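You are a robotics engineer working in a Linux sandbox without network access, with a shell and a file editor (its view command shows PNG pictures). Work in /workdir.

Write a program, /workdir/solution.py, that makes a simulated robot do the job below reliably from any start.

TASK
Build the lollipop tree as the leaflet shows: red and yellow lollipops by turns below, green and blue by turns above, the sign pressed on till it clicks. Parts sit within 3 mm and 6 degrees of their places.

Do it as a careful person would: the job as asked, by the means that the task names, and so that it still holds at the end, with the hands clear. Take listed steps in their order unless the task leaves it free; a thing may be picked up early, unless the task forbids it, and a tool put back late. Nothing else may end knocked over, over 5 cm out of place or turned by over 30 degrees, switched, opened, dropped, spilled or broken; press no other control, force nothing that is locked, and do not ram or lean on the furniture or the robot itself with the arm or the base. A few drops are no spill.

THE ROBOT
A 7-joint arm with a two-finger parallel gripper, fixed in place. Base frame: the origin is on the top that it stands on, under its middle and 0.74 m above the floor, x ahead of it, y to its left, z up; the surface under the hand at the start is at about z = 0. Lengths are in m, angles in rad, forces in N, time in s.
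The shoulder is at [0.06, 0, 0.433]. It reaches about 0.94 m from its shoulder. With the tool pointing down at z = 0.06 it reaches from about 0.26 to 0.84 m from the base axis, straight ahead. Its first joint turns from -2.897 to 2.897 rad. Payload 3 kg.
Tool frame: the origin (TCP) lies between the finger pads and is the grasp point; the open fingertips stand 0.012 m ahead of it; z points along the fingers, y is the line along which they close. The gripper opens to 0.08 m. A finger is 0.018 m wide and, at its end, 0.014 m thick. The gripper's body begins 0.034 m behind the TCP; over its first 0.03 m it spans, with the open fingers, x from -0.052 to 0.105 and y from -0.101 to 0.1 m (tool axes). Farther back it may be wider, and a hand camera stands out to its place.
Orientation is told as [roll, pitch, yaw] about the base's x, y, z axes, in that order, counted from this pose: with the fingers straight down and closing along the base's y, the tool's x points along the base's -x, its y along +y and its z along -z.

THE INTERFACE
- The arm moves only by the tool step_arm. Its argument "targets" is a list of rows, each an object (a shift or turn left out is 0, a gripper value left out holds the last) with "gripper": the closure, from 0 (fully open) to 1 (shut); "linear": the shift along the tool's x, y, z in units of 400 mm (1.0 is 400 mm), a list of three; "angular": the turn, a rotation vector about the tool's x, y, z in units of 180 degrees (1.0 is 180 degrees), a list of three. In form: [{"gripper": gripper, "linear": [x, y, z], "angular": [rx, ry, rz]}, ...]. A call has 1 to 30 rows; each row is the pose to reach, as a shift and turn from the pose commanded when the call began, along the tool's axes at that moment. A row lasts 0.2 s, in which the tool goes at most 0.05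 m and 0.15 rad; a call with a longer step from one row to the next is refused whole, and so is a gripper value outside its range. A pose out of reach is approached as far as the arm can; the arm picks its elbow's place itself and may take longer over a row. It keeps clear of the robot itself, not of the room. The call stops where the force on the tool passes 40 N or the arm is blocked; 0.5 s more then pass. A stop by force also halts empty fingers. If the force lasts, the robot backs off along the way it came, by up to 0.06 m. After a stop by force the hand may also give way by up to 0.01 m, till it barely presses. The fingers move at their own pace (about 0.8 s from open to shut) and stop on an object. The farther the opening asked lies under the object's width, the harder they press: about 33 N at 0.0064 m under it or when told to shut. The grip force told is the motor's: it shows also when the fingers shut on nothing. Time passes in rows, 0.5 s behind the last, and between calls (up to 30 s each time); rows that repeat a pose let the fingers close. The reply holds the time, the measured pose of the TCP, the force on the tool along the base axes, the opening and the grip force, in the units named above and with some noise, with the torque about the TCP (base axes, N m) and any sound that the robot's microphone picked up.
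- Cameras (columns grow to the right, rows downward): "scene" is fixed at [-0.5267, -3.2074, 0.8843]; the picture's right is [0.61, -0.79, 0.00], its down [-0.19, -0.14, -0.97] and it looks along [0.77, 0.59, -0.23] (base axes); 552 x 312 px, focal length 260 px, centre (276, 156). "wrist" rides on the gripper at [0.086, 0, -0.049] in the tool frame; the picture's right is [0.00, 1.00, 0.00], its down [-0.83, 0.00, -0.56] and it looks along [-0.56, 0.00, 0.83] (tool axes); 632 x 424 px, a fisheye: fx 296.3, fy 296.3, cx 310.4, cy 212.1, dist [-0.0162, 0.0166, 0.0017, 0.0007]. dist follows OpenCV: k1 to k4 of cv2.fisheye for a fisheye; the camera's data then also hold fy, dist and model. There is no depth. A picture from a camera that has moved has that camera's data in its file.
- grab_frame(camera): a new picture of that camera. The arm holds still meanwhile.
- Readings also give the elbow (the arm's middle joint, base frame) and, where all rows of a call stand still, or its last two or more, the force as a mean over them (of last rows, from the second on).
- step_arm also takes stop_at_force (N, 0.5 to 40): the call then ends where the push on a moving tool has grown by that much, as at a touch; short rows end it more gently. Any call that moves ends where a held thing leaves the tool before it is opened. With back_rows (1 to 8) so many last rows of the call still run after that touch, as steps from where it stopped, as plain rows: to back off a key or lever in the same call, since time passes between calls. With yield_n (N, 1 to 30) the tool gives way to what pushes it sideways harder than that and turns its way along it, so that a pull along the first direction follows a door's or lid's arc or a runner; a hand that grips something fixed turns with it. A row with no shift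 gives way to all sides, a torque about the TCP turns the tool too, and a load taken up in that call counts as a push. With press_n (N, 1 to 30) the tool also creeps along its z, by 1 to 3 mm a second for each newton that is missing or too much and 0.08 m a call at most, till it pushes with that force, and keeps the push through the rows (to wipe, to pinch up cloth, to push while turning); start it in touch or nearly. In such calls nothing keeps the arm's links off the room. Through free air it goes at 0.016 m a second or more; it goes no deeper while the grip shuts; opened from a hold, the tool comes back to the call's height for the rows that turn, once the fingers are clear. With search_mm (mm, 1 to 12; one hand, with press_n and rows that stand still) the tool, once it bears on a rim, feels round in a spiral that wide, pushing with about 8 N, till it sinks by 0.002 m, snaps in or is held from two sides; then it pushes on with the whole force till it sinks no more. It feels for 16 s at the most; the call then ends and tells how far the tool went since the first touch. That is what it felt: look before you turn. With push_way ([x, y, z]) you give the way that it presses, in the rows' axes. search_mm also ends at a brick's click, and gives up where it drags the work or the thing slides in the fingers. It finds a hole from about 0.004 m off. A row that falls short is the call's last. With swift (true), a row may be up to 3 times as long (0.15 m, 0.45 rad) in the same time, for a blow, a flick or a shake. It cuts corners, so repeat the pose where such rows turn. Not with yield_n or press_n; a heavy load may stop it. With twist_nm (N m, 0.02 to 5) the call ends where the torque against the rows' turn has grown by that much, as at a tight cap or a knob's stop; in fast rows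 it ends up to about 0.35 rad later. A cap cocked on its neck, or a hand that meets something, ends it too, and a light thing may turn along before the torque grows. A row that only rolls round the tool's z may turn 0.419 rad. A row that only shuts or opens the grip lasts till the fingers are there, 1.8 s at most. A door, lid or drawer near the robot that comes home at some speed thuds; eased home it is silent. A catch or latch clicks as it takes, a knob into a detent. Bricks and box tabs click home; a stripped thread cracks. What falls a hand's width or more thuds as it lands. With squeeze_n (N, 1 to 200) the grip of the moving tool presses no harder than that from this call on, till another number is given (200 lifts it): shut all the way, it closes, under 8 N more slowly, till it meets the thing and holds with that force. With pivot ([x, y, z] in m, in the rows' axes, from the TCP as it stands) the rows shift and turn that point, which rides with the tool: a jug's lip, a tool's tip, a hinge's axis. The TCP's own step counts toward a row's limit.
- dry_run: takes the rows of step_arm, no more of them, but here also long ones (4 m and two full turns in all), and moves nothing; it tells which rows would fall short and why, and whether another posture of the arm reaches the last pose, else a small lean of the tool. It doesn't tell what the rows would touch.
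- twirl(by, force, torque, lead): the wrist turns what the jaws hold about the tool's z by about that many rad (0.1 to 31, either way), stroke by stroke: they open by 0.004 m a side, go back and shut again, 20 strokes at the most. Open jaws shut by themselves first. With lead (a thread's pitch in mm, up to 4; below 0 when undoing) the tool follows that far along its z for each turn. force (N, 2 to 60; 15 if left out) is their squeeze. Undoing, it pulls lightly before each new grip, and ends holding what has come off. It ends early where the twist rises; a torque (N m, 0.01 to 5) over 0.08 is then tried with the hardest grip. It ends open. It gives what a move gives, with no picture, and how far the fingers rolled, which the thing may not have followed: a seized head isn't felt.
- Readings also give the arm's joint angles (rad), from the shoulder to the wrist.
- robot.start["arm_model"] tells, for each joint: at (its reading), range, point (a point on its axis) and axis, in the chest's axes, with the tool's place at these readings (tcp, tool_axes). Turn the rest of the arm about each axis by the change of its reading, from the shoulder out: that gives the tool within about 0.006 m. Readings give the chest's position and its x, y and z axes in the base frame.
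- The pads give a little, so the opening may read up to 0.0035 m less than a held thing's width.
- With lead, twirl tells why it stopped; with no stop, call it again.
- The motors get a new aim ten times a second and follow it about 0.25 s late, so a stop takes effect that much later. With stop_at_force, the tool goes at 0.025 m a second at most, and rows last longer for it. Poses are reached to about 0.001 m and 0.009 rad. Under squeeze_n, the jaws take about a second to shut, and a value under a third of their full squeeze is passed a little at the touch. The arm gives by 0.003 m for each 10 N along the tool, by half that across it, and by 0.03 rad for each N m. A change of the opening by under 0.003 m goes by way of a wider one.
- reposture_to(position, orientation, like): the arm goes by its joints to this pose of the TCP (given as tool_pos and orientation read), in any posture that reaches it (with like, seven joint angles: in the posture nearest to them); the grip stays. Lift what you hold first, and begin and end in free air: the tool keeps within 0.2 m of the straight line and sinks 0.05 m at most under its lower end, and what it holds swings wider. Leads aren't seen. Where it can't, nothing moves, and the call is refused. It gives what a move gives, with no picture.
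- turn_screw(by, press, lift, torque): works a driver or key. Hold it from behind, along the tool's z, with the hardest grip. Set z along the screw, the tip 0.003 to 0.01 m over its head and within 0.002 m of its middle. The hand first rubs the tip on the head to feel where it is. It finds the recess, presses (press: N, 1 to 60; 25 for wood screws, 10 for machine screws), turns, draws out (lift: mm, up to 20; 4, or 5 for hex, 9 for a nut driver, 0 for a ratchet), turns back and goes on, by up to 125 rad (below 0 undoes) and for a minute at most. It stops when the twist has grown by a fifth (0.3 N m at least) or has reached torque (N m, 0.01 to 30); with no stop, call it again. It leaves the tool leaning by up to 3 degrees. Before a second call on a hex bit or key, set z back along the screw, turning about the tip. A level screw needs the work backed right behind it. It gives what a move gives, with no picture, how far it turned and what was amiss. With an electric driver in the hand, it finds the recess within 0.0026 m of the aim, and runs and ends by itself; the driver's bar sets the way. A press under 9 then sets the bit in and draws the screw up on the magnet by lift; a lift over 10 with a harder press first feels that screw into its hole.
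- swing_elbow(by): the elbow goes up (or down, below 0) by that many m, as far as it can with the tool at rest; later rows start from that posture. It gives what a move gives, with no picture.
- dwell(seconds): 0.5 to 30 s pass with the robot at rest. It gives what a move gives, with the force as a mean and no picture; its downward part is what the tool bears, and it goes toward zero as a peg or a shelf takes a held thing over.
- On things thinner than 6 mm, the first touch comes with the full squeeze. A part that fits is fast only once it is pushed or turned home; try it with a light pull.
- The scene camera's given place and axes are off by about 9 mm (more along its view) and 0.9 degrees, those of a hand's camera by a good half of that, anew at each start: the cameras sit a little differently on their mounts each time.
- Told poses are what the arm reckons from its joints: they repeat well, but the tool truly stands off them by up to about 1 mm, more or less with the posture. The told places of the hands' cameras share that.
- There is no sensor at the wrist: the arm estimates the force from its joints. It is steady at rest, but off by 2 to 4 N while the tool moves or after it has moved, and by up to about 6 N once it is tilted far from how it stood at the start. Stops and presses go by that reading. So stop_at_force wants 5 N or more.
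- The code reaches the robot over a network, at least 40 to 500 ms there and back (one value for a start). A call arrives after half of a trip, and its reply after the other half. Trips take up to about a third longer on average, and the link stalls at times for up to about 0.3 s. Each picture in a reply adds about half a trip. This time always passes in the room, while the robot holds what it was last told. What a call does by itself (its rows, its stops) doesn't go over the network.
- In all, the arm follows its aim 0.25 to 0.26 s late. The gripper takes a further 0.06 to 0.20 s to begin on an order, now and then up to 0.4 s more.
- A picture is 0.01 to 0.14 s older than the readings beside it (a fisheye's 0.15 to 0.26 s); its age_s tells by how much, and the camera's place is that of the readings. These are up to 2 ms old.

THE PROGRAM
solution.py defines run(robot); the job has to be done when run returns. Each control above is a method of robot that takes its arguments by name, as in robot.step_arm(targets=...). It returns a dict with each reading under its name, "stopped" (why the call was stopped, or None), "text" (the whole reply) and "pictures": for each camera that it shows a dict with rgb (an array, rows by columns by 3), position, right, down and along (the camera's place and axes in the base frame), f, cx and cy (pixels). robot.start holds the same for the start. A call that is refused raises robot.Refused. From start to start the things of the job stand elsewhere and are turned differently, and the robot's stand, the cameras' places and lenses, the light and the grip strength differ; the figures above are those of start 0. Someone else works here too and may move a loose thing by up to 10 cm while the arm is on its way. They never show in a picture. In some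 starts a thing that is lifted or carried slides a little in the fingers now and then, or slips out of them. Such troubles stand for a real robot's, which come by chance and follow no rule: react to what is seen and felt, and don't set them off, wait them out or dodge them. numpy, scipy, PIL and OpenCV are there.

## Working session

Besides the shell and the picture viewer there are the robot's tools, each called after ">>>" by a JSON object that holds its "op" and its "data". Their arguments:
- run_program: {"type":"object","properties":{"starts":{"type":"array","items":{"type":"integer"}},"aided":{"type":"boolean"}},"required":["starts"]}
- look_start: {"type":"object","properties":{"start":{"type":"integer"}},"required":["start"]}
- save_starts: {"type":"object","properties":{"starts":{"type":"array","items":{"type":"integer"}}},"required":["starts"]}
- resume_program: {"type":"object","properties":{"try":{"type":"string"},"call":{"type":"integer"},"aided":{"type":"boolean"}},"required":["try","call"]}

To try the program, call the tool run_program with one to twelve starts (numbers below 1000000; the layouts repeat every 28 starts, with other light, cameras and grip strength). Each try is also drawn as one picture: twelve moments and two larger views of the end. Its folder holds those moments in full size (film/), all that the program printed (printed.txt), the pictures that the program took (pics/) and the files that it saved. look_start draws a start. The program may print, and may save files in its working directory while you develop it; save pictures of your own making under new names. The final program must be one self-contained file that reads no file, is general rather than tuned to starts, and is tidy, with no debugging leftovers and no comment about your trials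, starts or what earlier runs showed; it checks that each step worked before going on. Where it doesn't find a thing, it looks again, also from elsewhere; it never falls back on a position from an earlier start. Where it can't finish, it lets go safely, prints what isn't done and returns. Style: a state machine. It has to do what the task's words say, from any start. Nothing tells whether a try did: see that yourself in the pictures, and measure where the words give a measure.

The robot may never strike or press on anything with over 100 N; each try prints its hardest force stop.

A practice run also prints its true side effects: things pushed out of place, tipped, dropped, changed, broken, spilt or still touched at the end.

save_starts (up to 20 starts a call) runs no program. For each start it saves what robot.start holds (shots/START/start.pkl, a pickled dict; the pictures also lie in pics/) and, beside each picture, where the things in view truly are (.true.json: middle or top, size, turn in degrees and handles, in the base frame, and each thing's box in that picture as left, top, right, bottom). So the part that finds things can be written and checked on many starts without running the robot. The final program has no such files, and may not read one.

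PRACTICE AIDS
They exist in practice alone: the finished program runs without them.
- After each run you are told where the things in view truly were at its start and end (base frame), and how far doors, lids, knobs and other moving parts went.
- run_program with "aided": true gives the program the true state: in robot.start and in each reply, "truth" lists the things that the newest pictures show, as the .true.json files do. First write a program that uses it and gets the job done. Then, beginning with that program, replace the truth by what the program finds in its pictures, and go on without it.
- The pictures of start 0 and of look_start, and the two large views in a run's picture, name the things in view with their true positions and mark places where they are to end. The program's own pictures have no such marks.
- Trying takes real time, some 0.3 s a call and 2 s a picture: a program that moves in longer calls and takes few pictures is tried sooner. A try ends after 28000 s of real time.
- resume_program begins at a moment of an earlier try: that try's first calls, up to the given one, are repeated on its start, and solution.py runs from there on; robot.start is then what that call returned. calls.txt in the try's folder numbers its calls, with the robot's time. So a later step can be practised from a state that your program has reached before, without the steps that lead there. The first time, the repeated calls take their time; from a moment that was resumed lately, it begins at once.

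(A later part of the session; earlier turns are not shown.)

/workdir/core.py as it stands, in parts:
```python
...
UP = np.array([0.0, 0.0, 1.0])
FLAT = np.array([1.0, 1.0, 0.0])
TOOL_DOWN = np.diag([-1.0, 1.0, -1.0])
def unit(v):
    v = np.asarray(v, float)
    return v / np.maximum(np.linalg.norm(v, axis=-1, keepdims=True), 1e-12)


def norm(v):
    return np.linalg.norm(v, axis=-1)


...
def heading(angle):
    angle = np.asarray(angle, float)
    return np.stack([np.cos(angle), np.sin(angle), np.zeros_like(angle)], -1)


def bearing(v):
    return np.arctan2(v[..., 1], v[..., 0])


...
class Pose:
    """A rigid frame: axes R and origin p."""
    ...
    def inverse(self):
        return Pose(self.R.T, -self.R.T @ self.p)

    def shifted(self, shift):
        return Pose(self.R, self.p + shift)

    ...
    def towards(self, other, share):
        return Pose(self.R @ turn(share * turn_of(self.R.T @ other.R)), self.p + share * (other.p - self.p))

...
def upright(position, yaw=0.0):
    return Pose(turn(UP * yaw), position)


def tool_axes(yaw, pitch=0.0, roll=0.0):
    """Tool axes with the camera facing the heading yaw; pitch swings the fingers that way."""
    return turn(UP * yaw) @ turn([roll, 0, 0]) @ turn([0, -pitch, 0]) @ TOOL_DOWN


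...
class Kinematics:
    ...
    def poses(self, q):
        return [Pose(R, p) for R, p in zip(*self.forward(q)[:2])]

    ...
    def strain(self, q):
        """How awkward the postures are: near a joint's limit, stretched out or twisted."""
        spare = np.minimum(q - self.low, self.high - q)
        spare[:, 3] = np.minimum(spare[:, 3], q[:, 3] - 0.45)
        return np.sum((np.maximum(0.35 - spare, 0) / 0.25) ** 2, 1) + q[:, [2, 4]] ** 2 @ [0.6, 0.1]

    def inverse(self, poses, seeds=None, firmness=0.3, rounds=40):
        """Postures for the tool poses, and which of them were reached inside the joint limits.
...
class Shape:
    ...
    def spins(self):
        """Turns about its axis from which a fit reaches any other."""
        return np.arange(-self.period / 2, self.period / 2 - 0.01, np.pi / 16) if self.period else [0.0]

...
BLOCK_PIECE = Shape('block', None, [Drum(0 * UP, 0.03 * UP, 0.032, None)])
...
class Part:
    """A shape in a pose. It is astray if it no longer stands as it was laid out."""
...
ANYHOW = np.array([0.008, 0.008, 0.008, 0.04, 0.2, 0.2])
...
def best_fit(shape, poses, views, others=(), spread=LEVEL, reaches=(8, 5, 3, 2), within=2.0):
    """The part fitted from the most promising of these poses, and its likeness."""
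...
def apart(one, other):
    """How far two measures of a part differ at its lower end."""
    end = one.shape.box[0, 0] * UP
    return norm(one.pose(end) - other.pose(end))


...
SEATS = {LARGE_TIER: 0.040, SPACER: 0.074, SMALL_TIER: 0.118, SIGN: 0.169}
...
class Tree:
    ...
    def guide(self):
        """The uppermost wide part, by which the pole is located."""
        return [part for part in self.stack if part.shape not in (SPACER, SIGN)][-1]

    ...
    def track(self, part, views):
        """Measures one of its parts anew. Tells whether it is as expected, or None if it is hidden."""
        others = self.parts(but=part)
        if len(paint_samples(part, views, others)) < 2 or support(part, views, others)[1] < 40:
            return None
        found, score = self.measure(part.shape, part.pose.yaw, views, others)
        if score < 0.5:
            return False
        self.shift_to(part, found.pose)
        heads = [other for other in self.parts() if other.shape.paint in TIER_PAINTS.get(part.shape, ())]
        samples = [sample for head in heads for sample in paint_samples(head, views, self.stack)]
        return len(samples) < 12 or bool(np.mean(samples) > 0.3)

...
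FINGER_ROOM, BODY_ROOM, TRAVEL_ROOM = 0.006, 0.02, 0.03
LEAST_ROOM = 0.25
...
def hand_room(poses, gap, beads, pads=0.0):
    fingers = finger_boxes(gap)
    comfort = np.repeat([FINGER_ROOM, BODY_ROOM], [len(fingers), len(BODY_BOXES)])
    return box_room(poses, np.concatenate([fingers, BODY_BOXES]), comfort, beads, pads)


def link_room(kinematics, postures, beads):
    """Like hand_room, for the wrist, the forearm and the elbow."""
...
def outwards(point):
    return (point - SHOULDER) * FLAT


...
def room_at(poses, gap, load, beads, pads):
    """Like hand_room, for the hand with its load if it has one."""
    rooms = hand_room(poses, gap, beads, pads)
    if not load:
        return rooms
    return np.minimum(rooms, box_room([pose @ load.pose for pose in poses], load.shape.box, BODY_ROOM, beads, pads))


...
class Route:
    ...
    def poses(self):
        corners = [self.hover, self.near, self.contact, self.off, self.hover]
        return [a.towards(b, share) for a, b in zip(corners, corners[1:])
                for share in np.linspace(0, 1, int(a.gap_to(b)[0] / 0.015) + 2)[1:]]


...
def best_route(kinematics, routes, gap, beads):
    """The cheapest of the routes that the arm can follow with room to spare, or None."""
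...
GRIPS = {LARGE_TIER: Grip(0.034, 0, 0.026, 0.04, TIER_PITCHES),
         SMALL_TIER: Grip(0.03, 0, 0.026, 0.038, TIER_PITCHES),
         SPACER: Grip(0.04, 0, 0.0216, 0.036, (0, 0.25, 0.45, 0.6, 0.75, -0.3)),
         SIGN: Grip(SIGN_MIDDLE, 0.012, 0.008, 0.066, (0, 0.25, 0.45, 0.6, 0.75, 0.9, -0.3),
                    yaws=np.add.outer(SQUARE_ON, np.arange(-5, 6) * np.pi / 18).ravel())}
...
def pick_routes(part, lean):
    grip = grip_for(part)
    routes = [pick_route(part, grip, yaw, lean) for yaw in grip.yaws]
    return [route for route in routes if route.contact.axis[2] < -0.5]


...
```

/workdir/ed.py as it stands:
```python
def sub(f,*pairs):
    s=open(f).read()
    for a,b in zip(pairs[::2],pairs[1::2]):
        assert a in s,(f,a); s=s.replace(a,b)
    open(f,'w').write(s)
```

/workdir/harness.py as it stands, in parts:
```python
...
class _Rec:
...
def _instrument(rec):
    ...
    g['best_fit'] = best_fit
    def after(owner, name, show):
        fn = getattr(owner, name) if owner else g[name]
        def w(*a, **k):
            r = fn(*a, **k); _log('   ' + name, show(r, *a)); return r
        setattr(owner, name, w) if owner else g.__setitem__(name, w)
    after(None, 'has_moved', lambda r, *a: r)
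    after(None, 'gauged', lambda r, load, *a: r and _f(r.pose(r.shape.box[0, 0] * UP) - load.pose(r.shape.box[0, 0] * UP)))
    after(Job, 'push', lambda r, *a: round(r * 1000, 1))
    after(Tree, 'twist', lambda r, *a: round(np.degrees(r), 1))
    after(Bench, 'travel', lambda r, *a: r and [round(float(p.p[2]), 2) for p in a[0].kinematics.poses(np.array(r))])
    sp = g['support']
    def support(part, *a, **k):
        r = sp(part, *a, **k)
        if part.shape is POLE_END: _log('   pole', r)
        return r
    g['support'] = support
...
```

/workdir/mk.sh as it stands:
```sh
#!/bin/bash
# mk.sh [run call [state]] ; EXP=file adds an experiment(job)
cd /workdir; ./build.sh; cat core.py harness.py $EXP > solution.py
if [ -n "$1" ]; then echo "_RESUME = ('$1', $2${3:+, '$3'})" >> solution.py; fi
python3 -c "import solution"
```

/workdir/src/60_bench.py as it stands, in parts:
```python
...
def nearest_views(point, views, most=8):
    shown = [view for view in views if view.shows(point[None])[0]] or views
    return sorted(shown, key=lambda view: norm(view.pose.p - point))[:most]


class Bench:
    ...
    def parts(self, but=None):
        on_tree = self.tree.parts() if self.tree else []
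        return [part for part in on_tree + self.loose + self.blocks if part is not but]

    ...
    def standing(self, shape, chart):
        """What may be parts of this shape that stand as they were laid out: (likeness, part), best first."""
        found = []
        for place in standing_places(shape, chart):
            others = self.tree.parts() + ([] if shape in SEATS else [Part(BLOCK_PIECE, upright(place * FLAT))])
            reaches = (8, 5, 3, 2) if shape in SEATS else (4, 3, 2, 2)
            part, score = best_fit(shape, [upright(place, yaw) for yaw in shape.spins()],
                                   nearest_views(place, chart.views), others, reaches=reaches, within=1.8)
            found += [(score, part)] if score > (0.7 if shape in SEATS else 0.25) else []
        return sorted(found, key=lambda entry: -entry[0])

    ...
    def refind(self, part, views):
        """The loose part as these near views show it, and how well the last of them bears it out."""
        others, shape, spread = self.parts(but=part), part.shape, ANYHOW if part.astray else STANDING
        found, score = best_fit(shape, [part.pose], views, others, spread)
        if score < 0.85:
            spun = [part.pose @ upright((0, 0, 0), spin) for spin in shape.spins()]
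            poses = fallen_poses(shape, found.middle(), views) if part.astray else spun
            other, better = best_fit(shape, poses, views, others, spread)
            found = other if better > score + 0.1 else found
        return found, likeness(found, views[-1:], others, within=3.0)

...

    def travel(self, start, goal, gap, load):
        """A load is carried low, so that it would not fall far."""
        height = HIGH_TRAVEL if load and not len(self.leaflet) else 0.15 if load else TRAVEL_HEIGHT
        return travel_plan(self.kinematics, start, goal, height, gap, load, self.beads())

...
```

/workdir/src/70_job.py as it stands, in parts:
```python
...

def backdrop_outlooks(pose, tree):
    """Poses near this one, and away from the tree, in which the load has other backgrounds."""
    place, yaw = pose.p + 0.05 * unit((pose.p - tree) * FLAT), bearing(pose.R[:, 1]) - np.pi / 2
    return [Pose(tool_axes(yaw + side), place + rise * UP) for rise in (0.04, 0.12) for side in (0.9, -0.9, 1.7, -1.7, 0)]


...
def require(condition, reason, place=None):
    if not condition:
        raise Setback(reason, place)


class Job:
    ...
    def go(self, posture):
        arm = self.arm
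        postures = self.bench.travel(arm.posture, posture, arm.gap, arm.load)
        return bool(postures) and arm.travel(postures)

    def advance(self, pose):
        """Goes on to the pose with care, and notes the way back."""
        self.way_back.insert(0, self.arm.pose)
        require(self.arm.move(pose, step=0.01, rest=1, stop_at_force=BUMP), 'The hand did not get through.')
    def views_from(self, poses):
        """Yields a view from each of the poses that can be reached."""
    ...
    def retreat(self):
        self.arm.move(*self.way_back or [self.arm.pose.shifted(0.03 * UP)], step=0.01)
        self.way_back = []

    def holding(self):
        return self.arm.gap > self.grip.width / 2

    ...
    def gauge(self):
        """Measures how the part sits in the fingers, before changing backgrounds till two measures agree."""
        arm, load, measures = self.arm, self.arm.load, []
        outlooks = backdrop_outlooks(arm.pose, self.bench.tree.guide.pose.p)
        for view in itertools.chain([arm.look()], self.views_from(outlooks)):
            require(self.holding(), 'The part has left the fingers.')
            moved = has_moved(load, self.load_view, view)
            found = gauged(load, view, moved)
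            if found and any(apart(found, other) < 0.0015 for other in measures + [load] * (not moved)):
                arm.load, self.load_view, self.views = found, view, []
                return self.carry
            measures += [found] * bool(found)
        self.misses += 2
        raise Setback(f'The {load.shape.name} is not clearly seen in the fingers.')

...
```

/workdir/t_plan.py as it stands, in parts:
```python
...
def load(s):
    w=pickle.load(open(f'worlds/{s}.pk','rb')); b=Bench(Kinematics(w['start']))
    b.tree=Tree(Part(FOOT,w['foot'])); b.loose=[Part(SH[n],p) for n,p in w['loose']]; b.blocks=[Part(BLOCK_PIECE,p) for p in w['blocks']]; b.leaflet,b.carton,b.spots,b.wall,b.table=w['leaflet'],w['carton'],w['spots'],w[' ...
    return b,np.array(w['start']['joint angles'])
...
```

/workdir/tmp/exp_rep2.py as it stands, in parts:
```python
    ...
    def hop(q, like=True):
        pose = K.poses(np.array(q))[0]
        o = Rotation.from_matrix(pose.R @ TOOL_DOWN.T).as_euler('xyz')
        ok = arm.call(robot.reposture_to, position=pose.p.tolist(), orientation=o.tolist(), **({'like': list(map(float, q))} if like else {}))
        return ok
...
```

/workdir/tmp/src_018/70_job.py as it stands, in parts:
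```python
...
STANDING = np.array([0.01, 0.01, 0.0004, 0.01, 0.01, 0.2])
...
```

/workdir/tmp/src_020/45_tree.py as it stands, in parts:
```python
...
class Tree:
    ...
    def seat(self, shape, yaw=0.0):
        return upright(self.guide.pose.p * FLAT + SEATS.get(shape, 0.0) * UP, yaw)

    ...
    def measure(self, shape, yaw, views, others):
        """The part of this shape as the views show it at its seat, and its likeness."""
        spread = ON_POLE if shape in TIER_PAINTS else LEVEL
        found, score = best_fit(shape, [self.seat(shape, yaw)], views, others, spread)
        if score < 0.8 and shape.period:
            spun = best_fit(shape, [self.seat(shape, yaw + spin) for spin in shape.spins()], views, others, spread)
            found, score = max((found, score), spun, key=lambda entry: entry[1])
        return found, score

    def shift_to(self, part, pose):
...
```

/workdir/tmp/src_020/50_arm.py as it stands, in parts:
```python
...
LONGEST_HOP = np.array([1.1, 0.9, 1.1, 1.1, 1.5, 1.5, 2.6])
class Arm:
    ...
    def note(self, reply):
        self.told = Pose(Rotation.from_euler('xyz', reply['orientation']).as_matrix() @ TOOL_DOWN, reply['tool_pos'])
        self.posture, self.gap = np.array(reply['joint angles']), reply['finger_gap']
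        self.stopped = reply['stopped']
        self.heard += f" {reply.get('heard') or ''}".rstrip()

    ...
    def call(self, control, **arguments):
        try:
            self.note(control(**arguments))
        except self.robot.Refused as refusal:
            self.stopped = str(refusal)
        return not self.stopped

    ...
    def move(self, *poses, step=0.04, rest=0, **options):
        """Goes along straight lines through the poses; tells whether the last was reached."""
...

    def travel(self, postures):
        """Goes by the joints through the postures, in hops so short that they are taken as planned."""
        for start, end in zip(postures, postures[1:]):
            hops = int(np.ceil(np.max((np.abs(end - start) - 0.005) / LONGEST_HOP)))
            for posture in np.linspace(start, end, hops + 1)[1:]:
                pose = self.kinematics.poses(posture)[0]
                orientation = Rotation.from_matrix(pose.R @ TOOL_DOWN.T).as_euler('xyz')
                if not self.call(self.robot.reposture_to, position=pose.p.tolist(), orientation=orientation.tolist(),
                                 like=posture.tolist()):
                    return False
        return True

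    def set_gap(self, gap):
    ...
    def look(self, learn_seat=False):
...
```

```bash
cd /workdir && python3 - <<'E'
from ed import sub
sub('src/60_bench.py',
"""            others = self.tree.parts() + ([] if shape in SEATS else [Part(BLOCK_PIECE, upright(place * FLAT))])
            reaches = (8, 5, 3, 2) if shape in SEATS else (4, 3, 2, 2)
            part, score = best_fit(shape, [upright(place, yaw) for yaw in shape.spins()],
                                   nearest_views(place, chart.views), others, reaches=reaches, within=1.8)
            found += [(score, part)] if score > (0.7 if shape in SEATS else 0.25) else []
""","""            reaches, least = ((8, 5, 3, 2), 0.7) if shape in SEATS else ((4, 3, 2, 2), 0.25)
            head, score = best_fit(shape.head, [upright(place, yaw) for yaw in shape.spins()],
                                   nearest_views(place, chart.views), self.tree.parts(), reaches=reaches, within=1.8)
            found += [(score, Part(shape, head.pose))] if score > least else []
""",
"""        others, shape, spread = self.parts(but=part), part.shape, ANYHOW if part.astray else STANDING
""","""        others = self.parts(but=part)
        shape, spread = (part.shape, ANYHOW) if part.astray else (part.shape.head, STANDING)
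""")
sub('src/50_arm.py',
"""    def travel(self, postures):
        \"\"\"Goes by the joints through the postures, in hops so short that they are taken as planned.\"\"\"
        for start, end in zip(postures, postures[1:]):
            hops = int(np.ceil(np.max((np.abs(end - start) - 0.005) / LONGEST_HOP)))
            for posture in np.linspace(start, end, hops + 1)[1:]:
                pose = self.kinematics.poses(posture)[0]
                orientation = Rotation.from_matrix(pose.R @ TOOL_DOWN.T).as_euler('xyz')
                if not self.call(self.robot.reposture_to, position=pose.p.tolist(), orientation=orientation.tolist(),
                                 like=posture.tolist()):
                    return False
        return True
""","""    def hop(self, start, end, splits=3):
        \"\"\"Goes by the joints from one posture to another. A hop that is refused is taken in halves.\"\"\"
        pose = self.kinematics.poses(end)[0]
        orientation = Rotation.from_matrix(pose.R @ TOOL_DOWN.T).as_euler('xyz')
        try:
            self.note(self.robot.reposture_to(position=pose.p.tolist(), orientation=orientation.tolist(),
                                              like=end.tolist()))
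        except self.robot.Refused:
            middle = (start + end) / 2
            return splits > 0 and self.hop(start, middle, splits - 1) and self.hop(middle, end, splits - 1)
        return not self.stopped

    def travel(self, postures):
        \"\"\"Goes through the postures, in hops so short that they are taken as planned. From an obstacle it
        goes back by a hop.\"\"\"
        for first, last in zip(postures, postures[1:]):
            stations = np.linspace(first, last, int(np.ceil(np.max((np.abs(last - first) - 0.005) / LONGEST_HOP))) + 1)
            for start, end in zip(stations, stations[1:]):
                if not self.hop(start, end):
                    if self.stopped and 'held thing' not in self.stopped:
                        self.hop(self.posture, start)
                    return False
        return True
""")
sub('src/70_job.py',
'''def backdrop_outlooks(pose, tree):
    """Poses near this one, and away from the tree, in which the load has other backgrounds."""
    place, yaw = pose.p + 0.05 * unit((pose.p - tree) * FLAT), bearing(pose.R[:, 1]) - np.pi / 2
    return [Pose(tool_axes(yaw + side), place + rise * UP) for rise in (0.04, 0.12) for side in (0.9, -0.9, 1.7, -1.7, 0)]
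''','''def backdrop_outlooks(spots):
    """Poses in which the load is seen against the bare table, in light from one side and another."""
    yaws = [bearing(outwards(spot)) + side for spot, side in zip(spots, (0, 1, -1, 2, -2, 0.5, -0.5, 3))]
    return [Pose(tool_axes(yaw), spot - 0.07 * heading(yaw) + 0.19 * UP) for spot, yaw in zip(spots, yaws)]
''',
"""        arm = self.arm
        rooms = room_at(poses, arm.gap, arm.load, self.bench.beads(), TRAVEL_ROOM / 2)
        for pose, room, posture, reached in zip(poses, rooms, *arm.kinematics.inverse(poses)):
            if reached and room > 0.9 and self.go(posture):
                arm.move(pose)
                yield arm.look(learn_seat=not self.bench.tree)
""","""        arm = self.arm
        for pose, posture in self.bench.stations(poses, arm.gap, arm.load):
            if self.go(posture):
                arm.move(pose)
                yield arm.look(learn_seat=not self.bench.tree)
            require(not arm.load or self.holding(), 'The part has left the fingers.')
""",
"self.arm.move(*self.way_back or [self.arm.pose.shifted(0.03 * UP)], step=0.01)","self.arm.move(*self.way_back, step=0.01)",
"""        outlooks = backdrop_outlooks(arm.pose, self.bench.tree.guide.pose.p)
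        for view in itertools.chain([arm.look()], self.views_from(outlooks)):
""","""        for view in itertools.chain([arm.look()], self.views_from(backdrop_outlooks(self.bench.spots))):
""",
"""            if found and any(apart(found, other) < 0.0015 for other in measures + [load] * (not moved)):
                arm.load, self.load_view, self.views = found, view, []
                return self.carry
            measures += [found] * bool(found)
""","""            for other in measures + [load] * (not moved) if found else ():
                if apart(found, other) < AGREEMENT[load.shape in SEATS]:
                    arm.load = Part(load.shape, found.pose.towards(other.pose, 0.0 if load.shape in SEATS else 0.4))
                    self.load_view, self.views = view, []
                    return self.carry
            measures += [found] * bool(found)
""")
sub('src/60_bench.py',"""    def travel(self, start, goal, gap, load):""","""    def stations(self, poses, gap, load):
        \"\"\"Those of the poses that the arm takes with ease and with room about it, each with its posture.\"\"\"
        if not poses:
            return []
        postures, reached = self.kinematics.inverse(poses)
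        beads = self.beads()
        rooms = np.minimum(room_at(poses, gap, load, beads, TRAVEL_ROOM / 2), link_room(self.kinematics, postures, beads))
        return list(itertools.compress(zip(poses, postures), reached & (rooms > 0.9) & (self.kinematics.strain(postures) < 3)))

    def travel(self, start, goal, gap, load):""")
E
./build.sh; timeout 500 python3 t_stock.py r021s4 r021s19 r021s3 r021s6
```

```text
4 True True 1.00 16 330 314 8 10s 31s lar:0.98 spa:1.00 sma:0.99 sig:0.91 red:0.94 0.90 0.90 0.89 0.44 yel:0.99 0.99 0.93 0.89 gre:0.82 0.80 blu:0.99 0.96
19 True True 1.00 16 330 318 8 9s 29s lar:0.98 spa:1.00 0.72 sma:0.98 sig:0.92 red:0.95 0.89 0.89 0.85 yel:0.99 0.95 0.94 0.81 gre:0.87 0.82 blu:1.00 0.90
3 True True 1.00 16 330 298 8 9s 27s lar:0.98 spa:1.00 sma:0.98 sig:0.99 red:0.93 0.90 0.86 0.86 0.42 yel:0.98 0.94 0.93 0.92 gre:0.84 0.77 blu:0.99 0.86
6 True True 1.00 16 330 150 8 9s 30s lar:0.97 spa:0.98 sma:0.99 sig:0.90 red:0.94 0.90 0.89 0.88 yel:1.00 1.00 0.97 0.83 gre:0.87 0.83 blu:0.97 0.97
```

```bash
cd /workdir && python3 - <<'E'
from ed import sub
sub('src/70_job.py',"""            for other in measures + [load] * (not moved) if found else ():
                if apart(found, other) < AGREEMENT[load.shape in SEATS]:
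                    arm.load = Part(load.shape, found.pose.towards(other.pose, 0.0 if load.shape in SEATS else 0.4))
                    self.load_view, self.views = view, []
                    return self.carry
            measures += [found] * bool(found)
""","""            settled = found and borne_out(found, measures + [load] * (not moved))
            if settled:
                arm.load, self.load_view, self.views = settled, view, []
                return self.carry
            measures += [found] * bool(found)
""")
open('src/35_fit.py','a').write('''

def borne_out(found, measures):
    """The measure if one of the others agrees with it, else None. Those of a stick scatter more and are averaged."""
    tolerance, share = (0.0015, 0.0) if found.shape.head is found.shape else (0.0028, 0.4)
    for other in measures:
        if apart(found, other) < tolerance:
            return Part(found.shape, found.pose.towards(other.pose, share))
    return None
''')
E
./build.sh; (./allplan.sh 3 2 4 19 10 21 > tmp/plan1.txt 2>&1 &) ; sleep 540; cat tmp/plan1.txt
```

```text
2 125s 0.0/0.0 0.5/0.0<0.45,0.0> 0.0/0.0 0.3/0.0<-0.3,0.0> 0.3/[0.4]^0.4<-0.2,0> 0.3/^0.1<-0.3,0> 0.3/0.0<-0.2,0> 0.3/0.0<-0.2,0> 0.5/0.2<0.5,0> 0.5/0.0<0.6,0> 0.6/0.1<0.6,0> NOHOME green lollipop
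3 110s 0.0/0.0 0.0/0.0<0.25,0.0> 0.1/0.0 0.0/0.0<0.25,0.0> 0.3/[0.7]^0.1<-0.2,0> 0.3/[0.6]0.1<-0.2,0> 0.3/0.0<-0.2,0> 0.3/0.1<-0.2,0> 0.5/0.0<0.6,0> 0.4/0.4<0.8,0> 1.1/0.3<0.6,0> NOHOME green lollipop
4 152s 0.0/0.0 0.0/0.0<0.25,0.0> 0.0/0.0 0.0/0.0<0.25,0.0> 0.3/[0.7]0.1<-0.2,0> 0.3/[0.8]^0.1<-0.2,0> 0.3/0.1<-0.2,0> 0.3/0.0<-0.2,0> 0.4/0.3<0.6,0> 0.5/0.0<0.5,0> 3.2/0.0<0.2,-0.15>T 1.2/0.0<0.5,0> 0.3/0.0<-0.2,0> 0.3/[0.6]0.1 0.7/[0.8]0.0<0.8,0> 0.6/0.1<0.6,0>
10 167s 0.0/0.0 0.1/0.0<0.45,0.0> 0.1/0.0<0.15,0.0> 0.3/0.0<-0.3,0.0> 0.3/[0.6]0.4<-0.2,0> 0.3/[0.6]^0.1<-0.2,0> 0.3/0.0<-0.2,0> 0.3/0.0<-0.2,0> 0.7/0.0<-0.38,0> 0.4/0.2<0.5,0> 1.0/0.0<0.5,0> 2.9/0.0<0,0.15>T 0.3/[0.7]0.2<-0.2,0> 0.3/0.0<-0.2,0> 0.6/0.0<0.6,0> 1.1/[0.8]0.0<0.6,0>
19 171s 0.0/0.0 0.1/0.0<0.25,0.0> 0.1/0.0 0.4/0.0<-0.3,0.0> 0.3/[0.7]^0.2<-0.3,0> 0.3/[0.5]0.4<-0.2,0> 0.3/[0.8]0.0<-0.2,0> 0.3/[0.8]0.0<-0.2,0> 0.5/0.0<0.5,0> 0.6/0.2<0.6,0> 0.6/0.0<0.6,0> 3.1/0.0<0,-0.15>T 0.3/[0.6]0.3<-0.2,0> 0.3/0.0<-0.2,0> 0.4/0.0<0.8,0> 0.9/[0.8]0.0<0.6,0>
21 157s 0.0/0.0 0.9/0.0<-0.3,0.0>T 0.2/0.0 0.5/[0.8]0.0<0.6,0.0> 0.3/0.1<-0.2,0> 0.3/[0.8]0.0<-0.2,0> 0.3/0.2 0.3/0.0<-0.2,0> 0.4/0.2<0.5,0> 0.3/0.0<0.5,0> 0.6/0.3<0.6,0> 2.4/0.0<0.2,0.15>T 0.3/0.0<-0.2,0> 0.3/[0.7]0.1 0.5/[0.8]0.0<0.8,0> 0.6/0.0<0.5,0>
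```

```bash
cd /workdir && cat > t_d2.py <<'E'
from t_plan import *
s=int(sys.argv[1]); b,q=load(s)
r=lambda p:norm(outwards(p.pose.p))
L=[p for p in b.loose if p.shape not in SEATS and r(p)<0.4]
for p in sorted(L,key=r): print(p.shape.paint,p.pose.p,round(r(p),3))
tgt=min([p for p in L if p.shape.paint in('red','yellow')],key=r)
g=GRIPS[tgt.shape]
for tag,keep in (('with greens/blues',[p for p in L if p.shape.paint in('green','blue')]),('alone',[])):
    b.loose=keep+[tgt]; beads=b.beads(); print(tag)
    for pitch in (-0.8,-0.6,-0.38,-0.2,0,0.2,0.4,0.5,0.6,0.7,0.8,0.9,1.0):
      row=[]
      for roll in (0,.15,-.15,.3,-.3,.45,-.45):
        R=pick_routes(tgt,(pitch,roll)); rooms=hand_room([x.contact for x in R],g.opening,beads) if R else np.zeros(0)
        x=best_route(b.kinematics,R,g.opening,beads) if R else None
        row.append(f'{(rooms>LEAST_ROOM).sum():2d}:'+(f'{x.cost:.1f}{"T" if abs(x.posture[4])>1.2 else " "}' if x else ' -- '))
      print(f'{pitch:5.2f}',*row)
E
python3 t_d2.py 3 > tmp/a3.txt & python3 t_d2.py 2 > tmp/a2.txt; wait; cat tmp/a3.txt tmp/a2.txt
```

```text
red [ 0.19 -0.02  0.09] 0.13
blue [ 0.2  -0.06  0.09] 0.157
green [ 0.24 -0.    0.09] 0.177
yellow [ 0.22 -0.11  0.09] 0.194
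yellow [ 0.25 -0.05  0.09] 0.197
red [ 0.27 -0.1   0.09] 0.228
with greens/blues
-0.80  0: --   0: --   0: --   0: --   0: --   0: --   0: -- 
-0.60  0: --   0: --   0: --   0: --   0: --   0: --   0: -- 
-0.38  0: --   0: --   0: --   0: --   0: --   0: --   0: -- 
-0.20  0: --   0: --   0: --   0: --   0: --   0: --   0: -- 
 0.00  0: --   0: --   0: --   0: --   0: --   0: --   0: -- 
 0.20  0: --   0: --   0: --   0: --   0: --   0: --   0: -- 
 0.40  0: --   0: --   0: --   0: --   0: --   0: --   0: -- 
 0.50  1: --   0: --   0: --   0: --   0: --   0: --   0: -- 
 0.60  0: --   0: --   0: --   0: --   0: --   0: --   0: -- 
 0.70  0: --   0: --   0: --   0: --   0: --   0: --   0: -- 
 0.80  0: --   0: --   0: --   0: --   0: --   0: --   0: -- 
 0.90  0: --   0: --   0: --   0: --   0: --   0: --   0: -- 
 1.00  0: --   0: --   0: --   0: --   0: --   0: --   0: -- 
alone
-0.80  0: --   0: --   0: --   3: --   3: --   5: --   4: -- 
-0.60  0: --   0: --   0: --   0: --   1: --   2: --   2: -- 
-0.38  0: --   0: --   0: --   0: --   0: --   0: --   0: -- 
-0.20  0: --   0: --   0: --   0: --   0: --   0: --   0: -- 
 0.00  0: --   0: --   0: --   0: --   0: --   0: --   0: -- 
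 0.20  0: --   0: --   0: --   0: --   0: --   0: --   0: -- 
 0.40  2: --   2: --   2: --   5: --   4: --   5: --   4: -- 
 0.50  5: --   6: --   7: --   6: --   6: --   6: --   5: -- 
 0.60  9: --   8:4.0   8:3.3   8: --   6: --   8: --   6: -- 
 0.70  9: --   9:2.7   8:2.7   8: --   6: --   8: --   6: -- 
 0.80  9:1.4   9:2.0   7:2.0   9: --   8: --   8: --   7: -- 
 0.90  6:0.9   7:1.5   7:1.5   6: --   7: --   5: --   7: -- 
 1.00  6:0.6   4:1.2   5:1.2   4: --   6: --   0: --   0: -- 
red [0.21 0.01 0.09] 0.153
green [0.24 0.05 0.09] 0.189
blue [ 0.25 -0.02  0.09] 0.192
yellow [0.28 0.02 0.09] 0.223
yellow [ 0.29 -0.04  0.09] 0.236
red [ 0.32 -0.    0.09] 0.261
with greens/blues
-0.80  0: --   0: --   0: --   0: --   0: --   0: --   0: -- 
-0.60  0: --   0: --   0: --   0: --   0: --   0: --   0: -- 
-0.38  0: --   0: --   0: --   0: --   0: --   0: --   0: -- 
-0.20  0: --   0: --   0: --   0: --   0: --   0: --   0: -- 
 0.00  2: --   2: --   2: --   2: --   2: --   1: --   1: -- 
 0.20  2: --   2: --   2: --   2: --   2: --   1: --   0: -- 
 0.40  1: --   1: --   1: --   0: --   0: --   0: --   0: -- 
 0.50  1: --   0: --   0: --   0: --   0: --   0: --   0: -- 
 0.60  0: --   0: --   0: --   0: --   0: --   0: --   0: -- 
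 0.70  0: --   0: --   0: --   0: --   0: --   0: --   0: -- 
 0.80  0: --   0: --   0: --   0: --   0: --   0: --   0: -- 
 0.90  0: --   0: --   0: --   0: --   0: --   0: --   0: -- 
 1.00  0: --   0: --   0: --   0: --   0: --   0: --   0: -- 
alone
-0.80 11:0.9   9:1.5   9:1.5   9: --   8: --   9: --   9: -- 
-0.60  0: --   2:2.8   2:2.9   5: --   4: --   6: --   5: -- 
-0.38  0: --   1: --   0: --   2: --   1: --   3: --   2: -- 
-0.20  0: --   0: --   0: --   0: --   0: --   1: --   2: -- 
 0.00  2: --   3:4.4T  3:4.4T  5: --   5: --   5: --   4: -- 
 0.20  8: --   8:3.5T  8:3.6T  6: --   7: --   7: --   4: -- 
 0.40 10: --  10: --  10: --   8: --   8: --   7: --   6: -- 
 0.50 10: --  10:3.9  10:3.4   9: --   8: --   9: --   7: -- 
 0.60 10:3.1  10:2.8   9:2.8  10: --   9: --   9: --   7: -- 
 0.70 11:1.5  11:2.0   9:2.0  10: --   9: --  10: --   8: -- 
 0.80 11:0.9  11:1.5  10:1.5  10: --   9: --  10: --   9: -- 
 0.90  4:0.7   4:1.3   5:1.2   3: --   5: --   3: --   6: -- 
 1.00  3:0.6   3:1.1   3:1.2   2: --   5: --   0: --   0: -- 
```

```bash
cd /workdir && grep -n -B14 -A3 "tree is not where" runs/021_start19/log.txt | cut -c1-170 | head -60; python3 rec.py 021s19 1 2 - 809
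```

```text
778-   fit@800 held blue lollipop x1 score 0.83 shift [-0.2, -1.1, -0.5] turn [-1.6, -0.2, -0.1]
779-   gauged [0.0, 1.3, -0.7]
780-[800] t=1393 carry blue lollipop
781-   travel [0.21, 0.39, 0.39, 0.28]
782-   route blue lollipop [252.2, -32.6, 89.7] (small tier 1.0) 5.76 0.35 [-0.02  0.72  0.06  1.52 -0.47  1.92 -3.36] 5.8s
783-[803] t=1399 align blue lollipop
784-   has_moved False
785-   fit@805 small tier x1 score 0.89 shift [1.2, 1.2, -0.0] turn [1.6, -1.0, -3.7]
786-   has_moved False
787-   fit@807 small tier x1 score 0.71 shift [0.4, 0.3, -0.3] turn [-0.3, 0.2, 0.2]
788-   fit@807 small tier x8 score 0.73 shift [0.4, 0.3, -0.4] turn [-0.3, 0.1, 34.5]
789-   has_moved False
790-   fit@809 small tier x1 score 0.62 shift [-0.0, -0.5, 0.1] turn [-0.7, -0.7, -3.2]
791-   fit@809 small tier x8 score 0.63 shift [1.1, -0.4, 0.1] turn [-0.7, 0.2, 31.6]
792:   SETBACK The tree is not where it was. | 
793-[809] t=1405 recover blue lollipop
794-[810] t=1408 survey blue lollipop
795-[811] t=1408 search blue lollipop
```

View /workdir/tmp/m1.png

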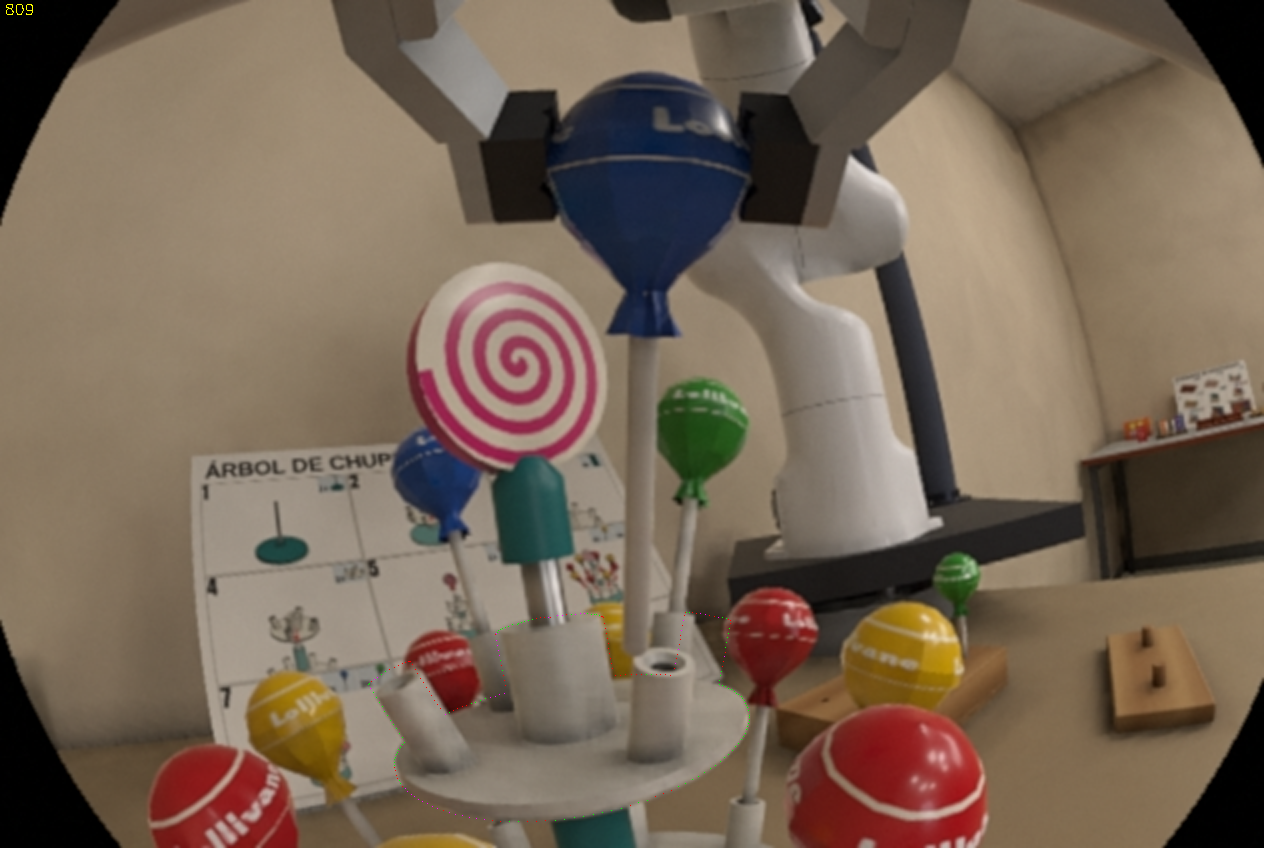

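```bash
cd /workdir && python3 - <<'E'
from ed import sub
sub('src/45_tree.py',"""            spun = best_fit(shape, [self.seat(shape, yaw + spin) for spin in shape.spins()], views, others, spread)
            found, score = max((found, score), spun, key=lambda entry: entry[1])
        return found, score
""","""            spun = best_fit(shape, [self.seat(shape, yaw + spin) for spin in shape.spins()], views, others, spread)
            return spun if spun[1] > score + 0.1 else (found, score)
        return found, score
""")
sub('harness.py',"    after(Job, 'push',","""    after(None, 'along_streak', lambda r, *a: round(float(r[1]), 2))
    after(Job, 'push',""")
E
./mk.sh
```

```text
(no output)
```

>>> {"op": "run_program", "data": {"starts": [30,32,33,35]}}

```text
start 30: the program ran to its end; ended at 1784 s after 971 calls; force stops 0; side effects: none; picture: runs/024_start30/film.png
truly, at the start (base frame, m): tree foot middle [0.531, -0.127, 0.093], turned 154.0 degrees; large lollipop middle [0.638, -0.536, 0.055], turned 105.0 degrees; large lollipop middle [0.577, -0.502, 0.055], turned -175.0 degrees; large lollipop middle [0.613, -0.443, 0.055], turned -55.0 degrees; large lollipop middle [0.589, -0.549, 0.055], turned 25.0 degrees; large tier middle [0.725, -0.277, 0.017], turned 163.0 degrees; large lollipop middle [0.625, -0.491, 0.055], turned 145.0 degrees; large lollipop middle [0.565, -0.456, 0.055], turned -175.0 degrees; small tier middle [0.47, 0.032, 0.017], turned 135.0 degrees; leaflet middle [0.264, -0.33, 0.133], turned 121.0 degrees; large lollipop carton middle [0.538, -0.749, 0.05], turned 131.0 degrees; lollipop block middle [0.601, -0.496, 0.015], turned 105.0 degrees
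truly, at the end (base frame, m): tree foot middle [0.531, -0.127, 0.093], turned 154.0 degrees; large lollipop middle [0.498, -0.378, 0.01], turned 40.0 degrees; large lollipop middle [0.723, -0.249, 0.01], turned 139.0 degrees; large lollipop middle [0.577, -0.502, 0.055], turned -175.0 degrees; large lollipop middle [0.597, -0.325, 0.01], turned -88.0 degrees; large lollipop middle [0.613, -0.443, 0.055], turned -55.0 degrees; large lollipop middle [0.787, -0.328, 0.01], turned -84.0 degrees; large lollipop middle [0.589, -0.549, 0.055], turned 25.0 degrees; large tier middle [0.53, -0.127, 0.057], turned -171.0 degrees; large lollipop middle [0.625, -0.491, 0.055], turned 145.0 degrees; large lollipop middle [0.565, -0.456, 0.055], turned -175.0 degrees; small tier middle [0.531, -0.127, 0.135], turned -57.0 degrees; swirl sign middle [0.531, -0.127, 0.208], turned -37.0 degrees; leaflet middle [0.264, -0.33, 0.133], turned 121.0 degrees
The spacer did not go onto the pole.
The sign is not clearly seen in the fingers.
The sign is not clearly seen in the fingers.
The sign is not clearly seen in the fingers.
The sign is not clearly seen in the fingers.
The sign has slid in the fingers.
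The sign has slid in the fingers.
The sign has not clicked.
The sign has slid in the fingers.
The sign has slid in the fingers.
The sign has slid in the fingers.
The sign has not clicked.
The sign is not clearly seen in the fingers.
The sign is not clearly seen in the fingers.
The sign has slid in the fingers.
The sign has not clicked.
The sign is not seen in its place.
The sign is not where it was.
Not on the tree: 1 x sign, 4 x red lollipop, 4 x yellow lollipop, 2 x green lollipop, 2 x blue lollipop
calls 971 clock 1784.2 real 2146

start 32: the program ran to its end; ended at 1188 s after 601 calls; force stops 0; side effects: lt sign on the floor; picture: runs/024_start32/film.png
truly, at the start (base frame, m): tree foot middle [0.548, -0.152, 0.093], turned 142.0 degrees; large lollipop middle [0.689, -0.434, 0.055], turned 163.0 degrees; large lollipop middle [0.279, -0.037, 0.055], turned -153.0 degrees; large lollipop middle [0.629, -0.468, 0.055], turned -117.0 degrees; large lollipop middle [0.314, -0.095, 0.055], turned -73.0 degrees; large lollipop middle [0.221, -0.074, 0.055], turned -33.0 degrees; large lollipop middle [0.597, -0.407, 0.055], turned 3.0 degrees; large lollipop middle [0.325, -0.046, 0.055], turned 47.0 degrees; large lollipop middle [0.675, -0.482, 0.055], turned 83.0 degrees; large tier middle [0.731, -0.223, 0.017], turned 145.0 degrees; large lollipop middle [0.232, -0.025, 0.055], turned 167.0 degrees; large lollipop middle [0.644, -0.421, 0.055], turned -157.0 degrees; large lollipop middle [0.583, -0.455, 0.055], turned -117.0 degrees; large lollipop middle [0.267, -0.084, 0.055], turned -73.0 degrees; small tier middle [0.467, -0.003, 0.017], turned 125.0 degrees; spacer tube middle [0.388, 0.179, 0.034], turned 150.0 degrees
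truly, at the end (base frame, m): tree foot middle [0.548, -0.152, 0.093], turned 142.0 degrees; large lollipop middle [0.69, -0.434, 0.055], turned 163.0 degrees; large lollipop middle [0.279, -0.037, 0.055], turned -153.0 degrees; large lollipop middle [0.559, -0.287, 0.01], turned 61.0 degrees; large lollipop middle [0.314, -0.096, 0.055], turned -73.0 degrees; large lollipop middle [0.484, 0.003, 0.01], turned 81.0 degrees; large lollipop middle [0.597, -0.407, 0.055], turned 3.0 degrees; large lollipop middle [0.799, -0.336, 0.01], turned -91.0 degrees; large lollipop middle [0.675, -0.482, 0.055], turned 83.0 degrees; large tier middle [0.548, -0.151, 0.057], turned -83.0 degrees; large lollipop middle [0.232, -0.025, 0.055], turned 167.0 degrees; large lollipop middle [0.644, -0.421, 0.055], turned -157.0 degrees; large lollipop middle [0.583, -0.455, 0.055], turned -117.0 degrees; large lollipop middle [0.267, -0.085, 0.055], turned -73.0 degrees; small tier middle [0.548, -0.151, 0.135], turned 11.0 degrees; lollipop block middle [0.636, -0.444, 0.015], turned 163.0 degrees
The spacer did not go onto the pole.
The spacer did not go onto the pole.
The spacer did not go onto the pole.
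The way to the tree was cut short.
The sign has slipped out of the fingers.
The sign is not where it was.
The sign is not where it was.
The sign is not where it was.
The sign is not where it was.
Not on the tree: 1 x sign, 4 x red lollipop, 4 x yellow lollipop, 2 x green lollipop, 2 x blue lollipop
calls 601 clock 1187.5 real 1293

start 33: the program ran to its end; ended at 1093 s after 672 calls; force stops 0; side effects: none; picture: runs/024_start33/film.png
truly, at the start (base frame, m): tree foot middle [0.555, -0.125, 0.093], turned 125.0 degrees; large lollipop middle [0.719, -0.41, 0.055], turned 148.0 degrees; large lollipop middle [0.33, -0.109, 0.055], turned 167.0 degrees; large lollipop middle [0.652, -0.427, 0.055], turned -132.0 degrees; large lollipop middle [0.319, -0.176, 0.055], turned -113.0 degrees; large lollipop middle [0.262, -0.099, 0.055], turned -73.0 degrees; large lollipop middle [0.637, -0.36, 0.055], turned -12.0 degrees; large lollipop middle [0.359, -0.146, 0.055], turned 7.0 degrees; large lollipop middle [0.692, -0.453, 0.055], turned 68.0 degrees; large tier middle [0.755, -0.258, 0.017], turned 121.0 degrees; large lollipop middle [0.302, -0.069, 0.055], turned 127.0 degrees; large lollipop middle [0.678, -0.386, 0.055], turned -172.0 degrees; large lollipop middle [0.611, -0.402, 0.055], turned -132.0 degrees; large lollipop middle [0.291, -0.138, 0.055], turned -113.0 degrees; small tier middle [0.388, 0.029, 0.017], turned 106.0 degrees; spacer tube middle [0.32, 0.14, 0.034], turned 147.0 degrees
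truly, at the end (base frame, m): tree foot middle [0.555, -0.125, 0.093], turned 125.0 degrees; large lollipop middle [0.511, -0.187, 0.094], turned 82.0 degrees; large lollipop middle [0.629, -0.112, 0.094], turned -151.0 degrees; large lollipop middle [0.493, -0.082, 0.094], turned -74.0 degrees; large lollipop middle [0.568, -0.199, 0.094], turned 177.0 degrees; large lollipop middle [0.617, -0.168, 0.094], turned -172.0 degrees; large lollipop middle [0.481, -0.138, 0.094], turned 72.0 degrees; large lollipop middle [0.597, -0.063, 0.094], turned -115.0 degrees; large lollipop middle [0.542, -0.051, 0.094], turned -127.0 degrees; large tier middle [0.555, -0.125, 0.057], turned -125.0 degrees; large lollipop middle [0.6, -0.155, 0.172], turned 36.0 degrees; large lollipop middle [0.525, -0.17, 0.172], turned 90.0 degrees; large lollipop middle [0.509, -0.095, 0.172], turned -127.0 degrees; large lollipop middle [0.585, -0.08, 0.172], turned -54.0 degrees; small tier middle [0.555, -0.125, 0.135], turned 56.0 degrees; swirl sign middle [0.555, -0.125, 0.208], turned 145.0 degrees
The small tier has slid in the fingers.
The yellow lollipop has slid in the fingers.
The red lollipop has slid in the fingers.
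The yellow lollipop was not lifted.
The yellow lollipop has slipped out of the fingers.
The yellow lollipop has slid in the fingers.
The green lollipop was not lifted.
The green lollipop has slipped out of the fingers.
The tree is built.
calls 672 clock 1092.8 real 1270

start 35: the program ran to its end; ended at 683 s after 397 calls; force stops 0; side effects: none; picture: runs/024_start35/film.png
truly, at the start (base frame, m): tree foot middle [0.49, 0.089, 0.093], turned -3.0 degrees; large lollipop middle [0.176, 0.25, 0.055], turned -28.0 degrees; large lollipop middle [0.753, 0.125, 0.055], turned 6.0 degrees; large lollipop middle [0.242, 0.272, 0.055], turned 52.0 degrees; large lollipop middle [0.74, 0.192, 0.055], turned 86.0 degrees; large lollipop middle [0.82, 0.139, 0.055], turned 126.0 degrees; large lollipop middle [0.261, 0.206, 0.055], turned 172.0 degrees; large lollipop middle [0.713, 0.15, 0.055], turned -154.0 degrees; large lollipop middle [0.2, 0.295, 0.055], turned -108.0 degrees; large tier middle [0.272, 0.021, 0.017], turned -30.0 degrees; large lollipop middle [0.793, 0.097, 0.055], turned -34.0 degrees; large lollipop middle [0.219, 0.229, 0.055], turned 12.0 degrees; large lollipop middle [0.285, 0.25, 0.055], turned 52.0 degrees; large lollipop middle [0.78, 0.165, 0.055], turned 86.0 degrees; small tier middle [0.63, -0.004, 0.017], turned 1.0 degrees; lollipop block middle [0.23, 0.25, 0.015], turned -28.0 degrees
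truly, at the end (base frame, m): tree foot middle [0.49, 0.089, 0.093], turned -3.0 degrees; large lollipop middle [0.176, 0.25, 0.055], turned -28.0 degrees; large lollipop middle [0.753, 0.125, 0.055], turned 6.0 degrees; large lollipop middle [0.242, 0.272, 0.055], turned 52.0 degrees; large lollipop middle [0.741, 0.192, 0.055], turned 86.0 degrees; large lollipop middle [0.82, 0.139, 0.055], turned 126.0 degrees; large lollipop middle [0.261, 0.206, 0.055], turned 172.0 degrees; large lollipop middle [0.713, 0.15, 0.055], turned -154.0 degrees; large lollipop middle [0.2, 0.295, 0.055], turned -108.0 degrees; large tier middle [0.489, 0.089, 0.057], turned 78.0 degrees; large lollipop middle [0.793, 0.097, 0.055], turned -34.0 degrees; large lollipop middle [0.219, 0.229, 0.055], turned 12.0 degrees; large lollipop middle [0.285, 0.25, 0.055], turned 52.0 degrees; large lollipop middle [0.78, 0.165, 0.055], turned 86.0 degrees; small tier middle [0.49, 0.089, 0.135], turned -12.0 degrees; swirl sign middle [0.547, -0.011, 0.008], turned 122.0 degrees
The sign has slid in the fingers.
The sign has slid in the fingers.
The sign is not clearly seen in the fingers.
The sign has not clicked.
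The sign has slid in the fingers.
The sign is not clearly seen in the fingers.
The sign has slid in the fingers.
The part has left the fingers.
The sign has slipped out of the fingers.
The sign was not lifted.
The sign has slipped out of the fingers.
Not on the tree: 1 x sign, 4 x red lollipop, 4 x yellow lollipop, 2 x green lollipop, 2 x blue lollipop
calls 397 clock 682.9 real 807
```

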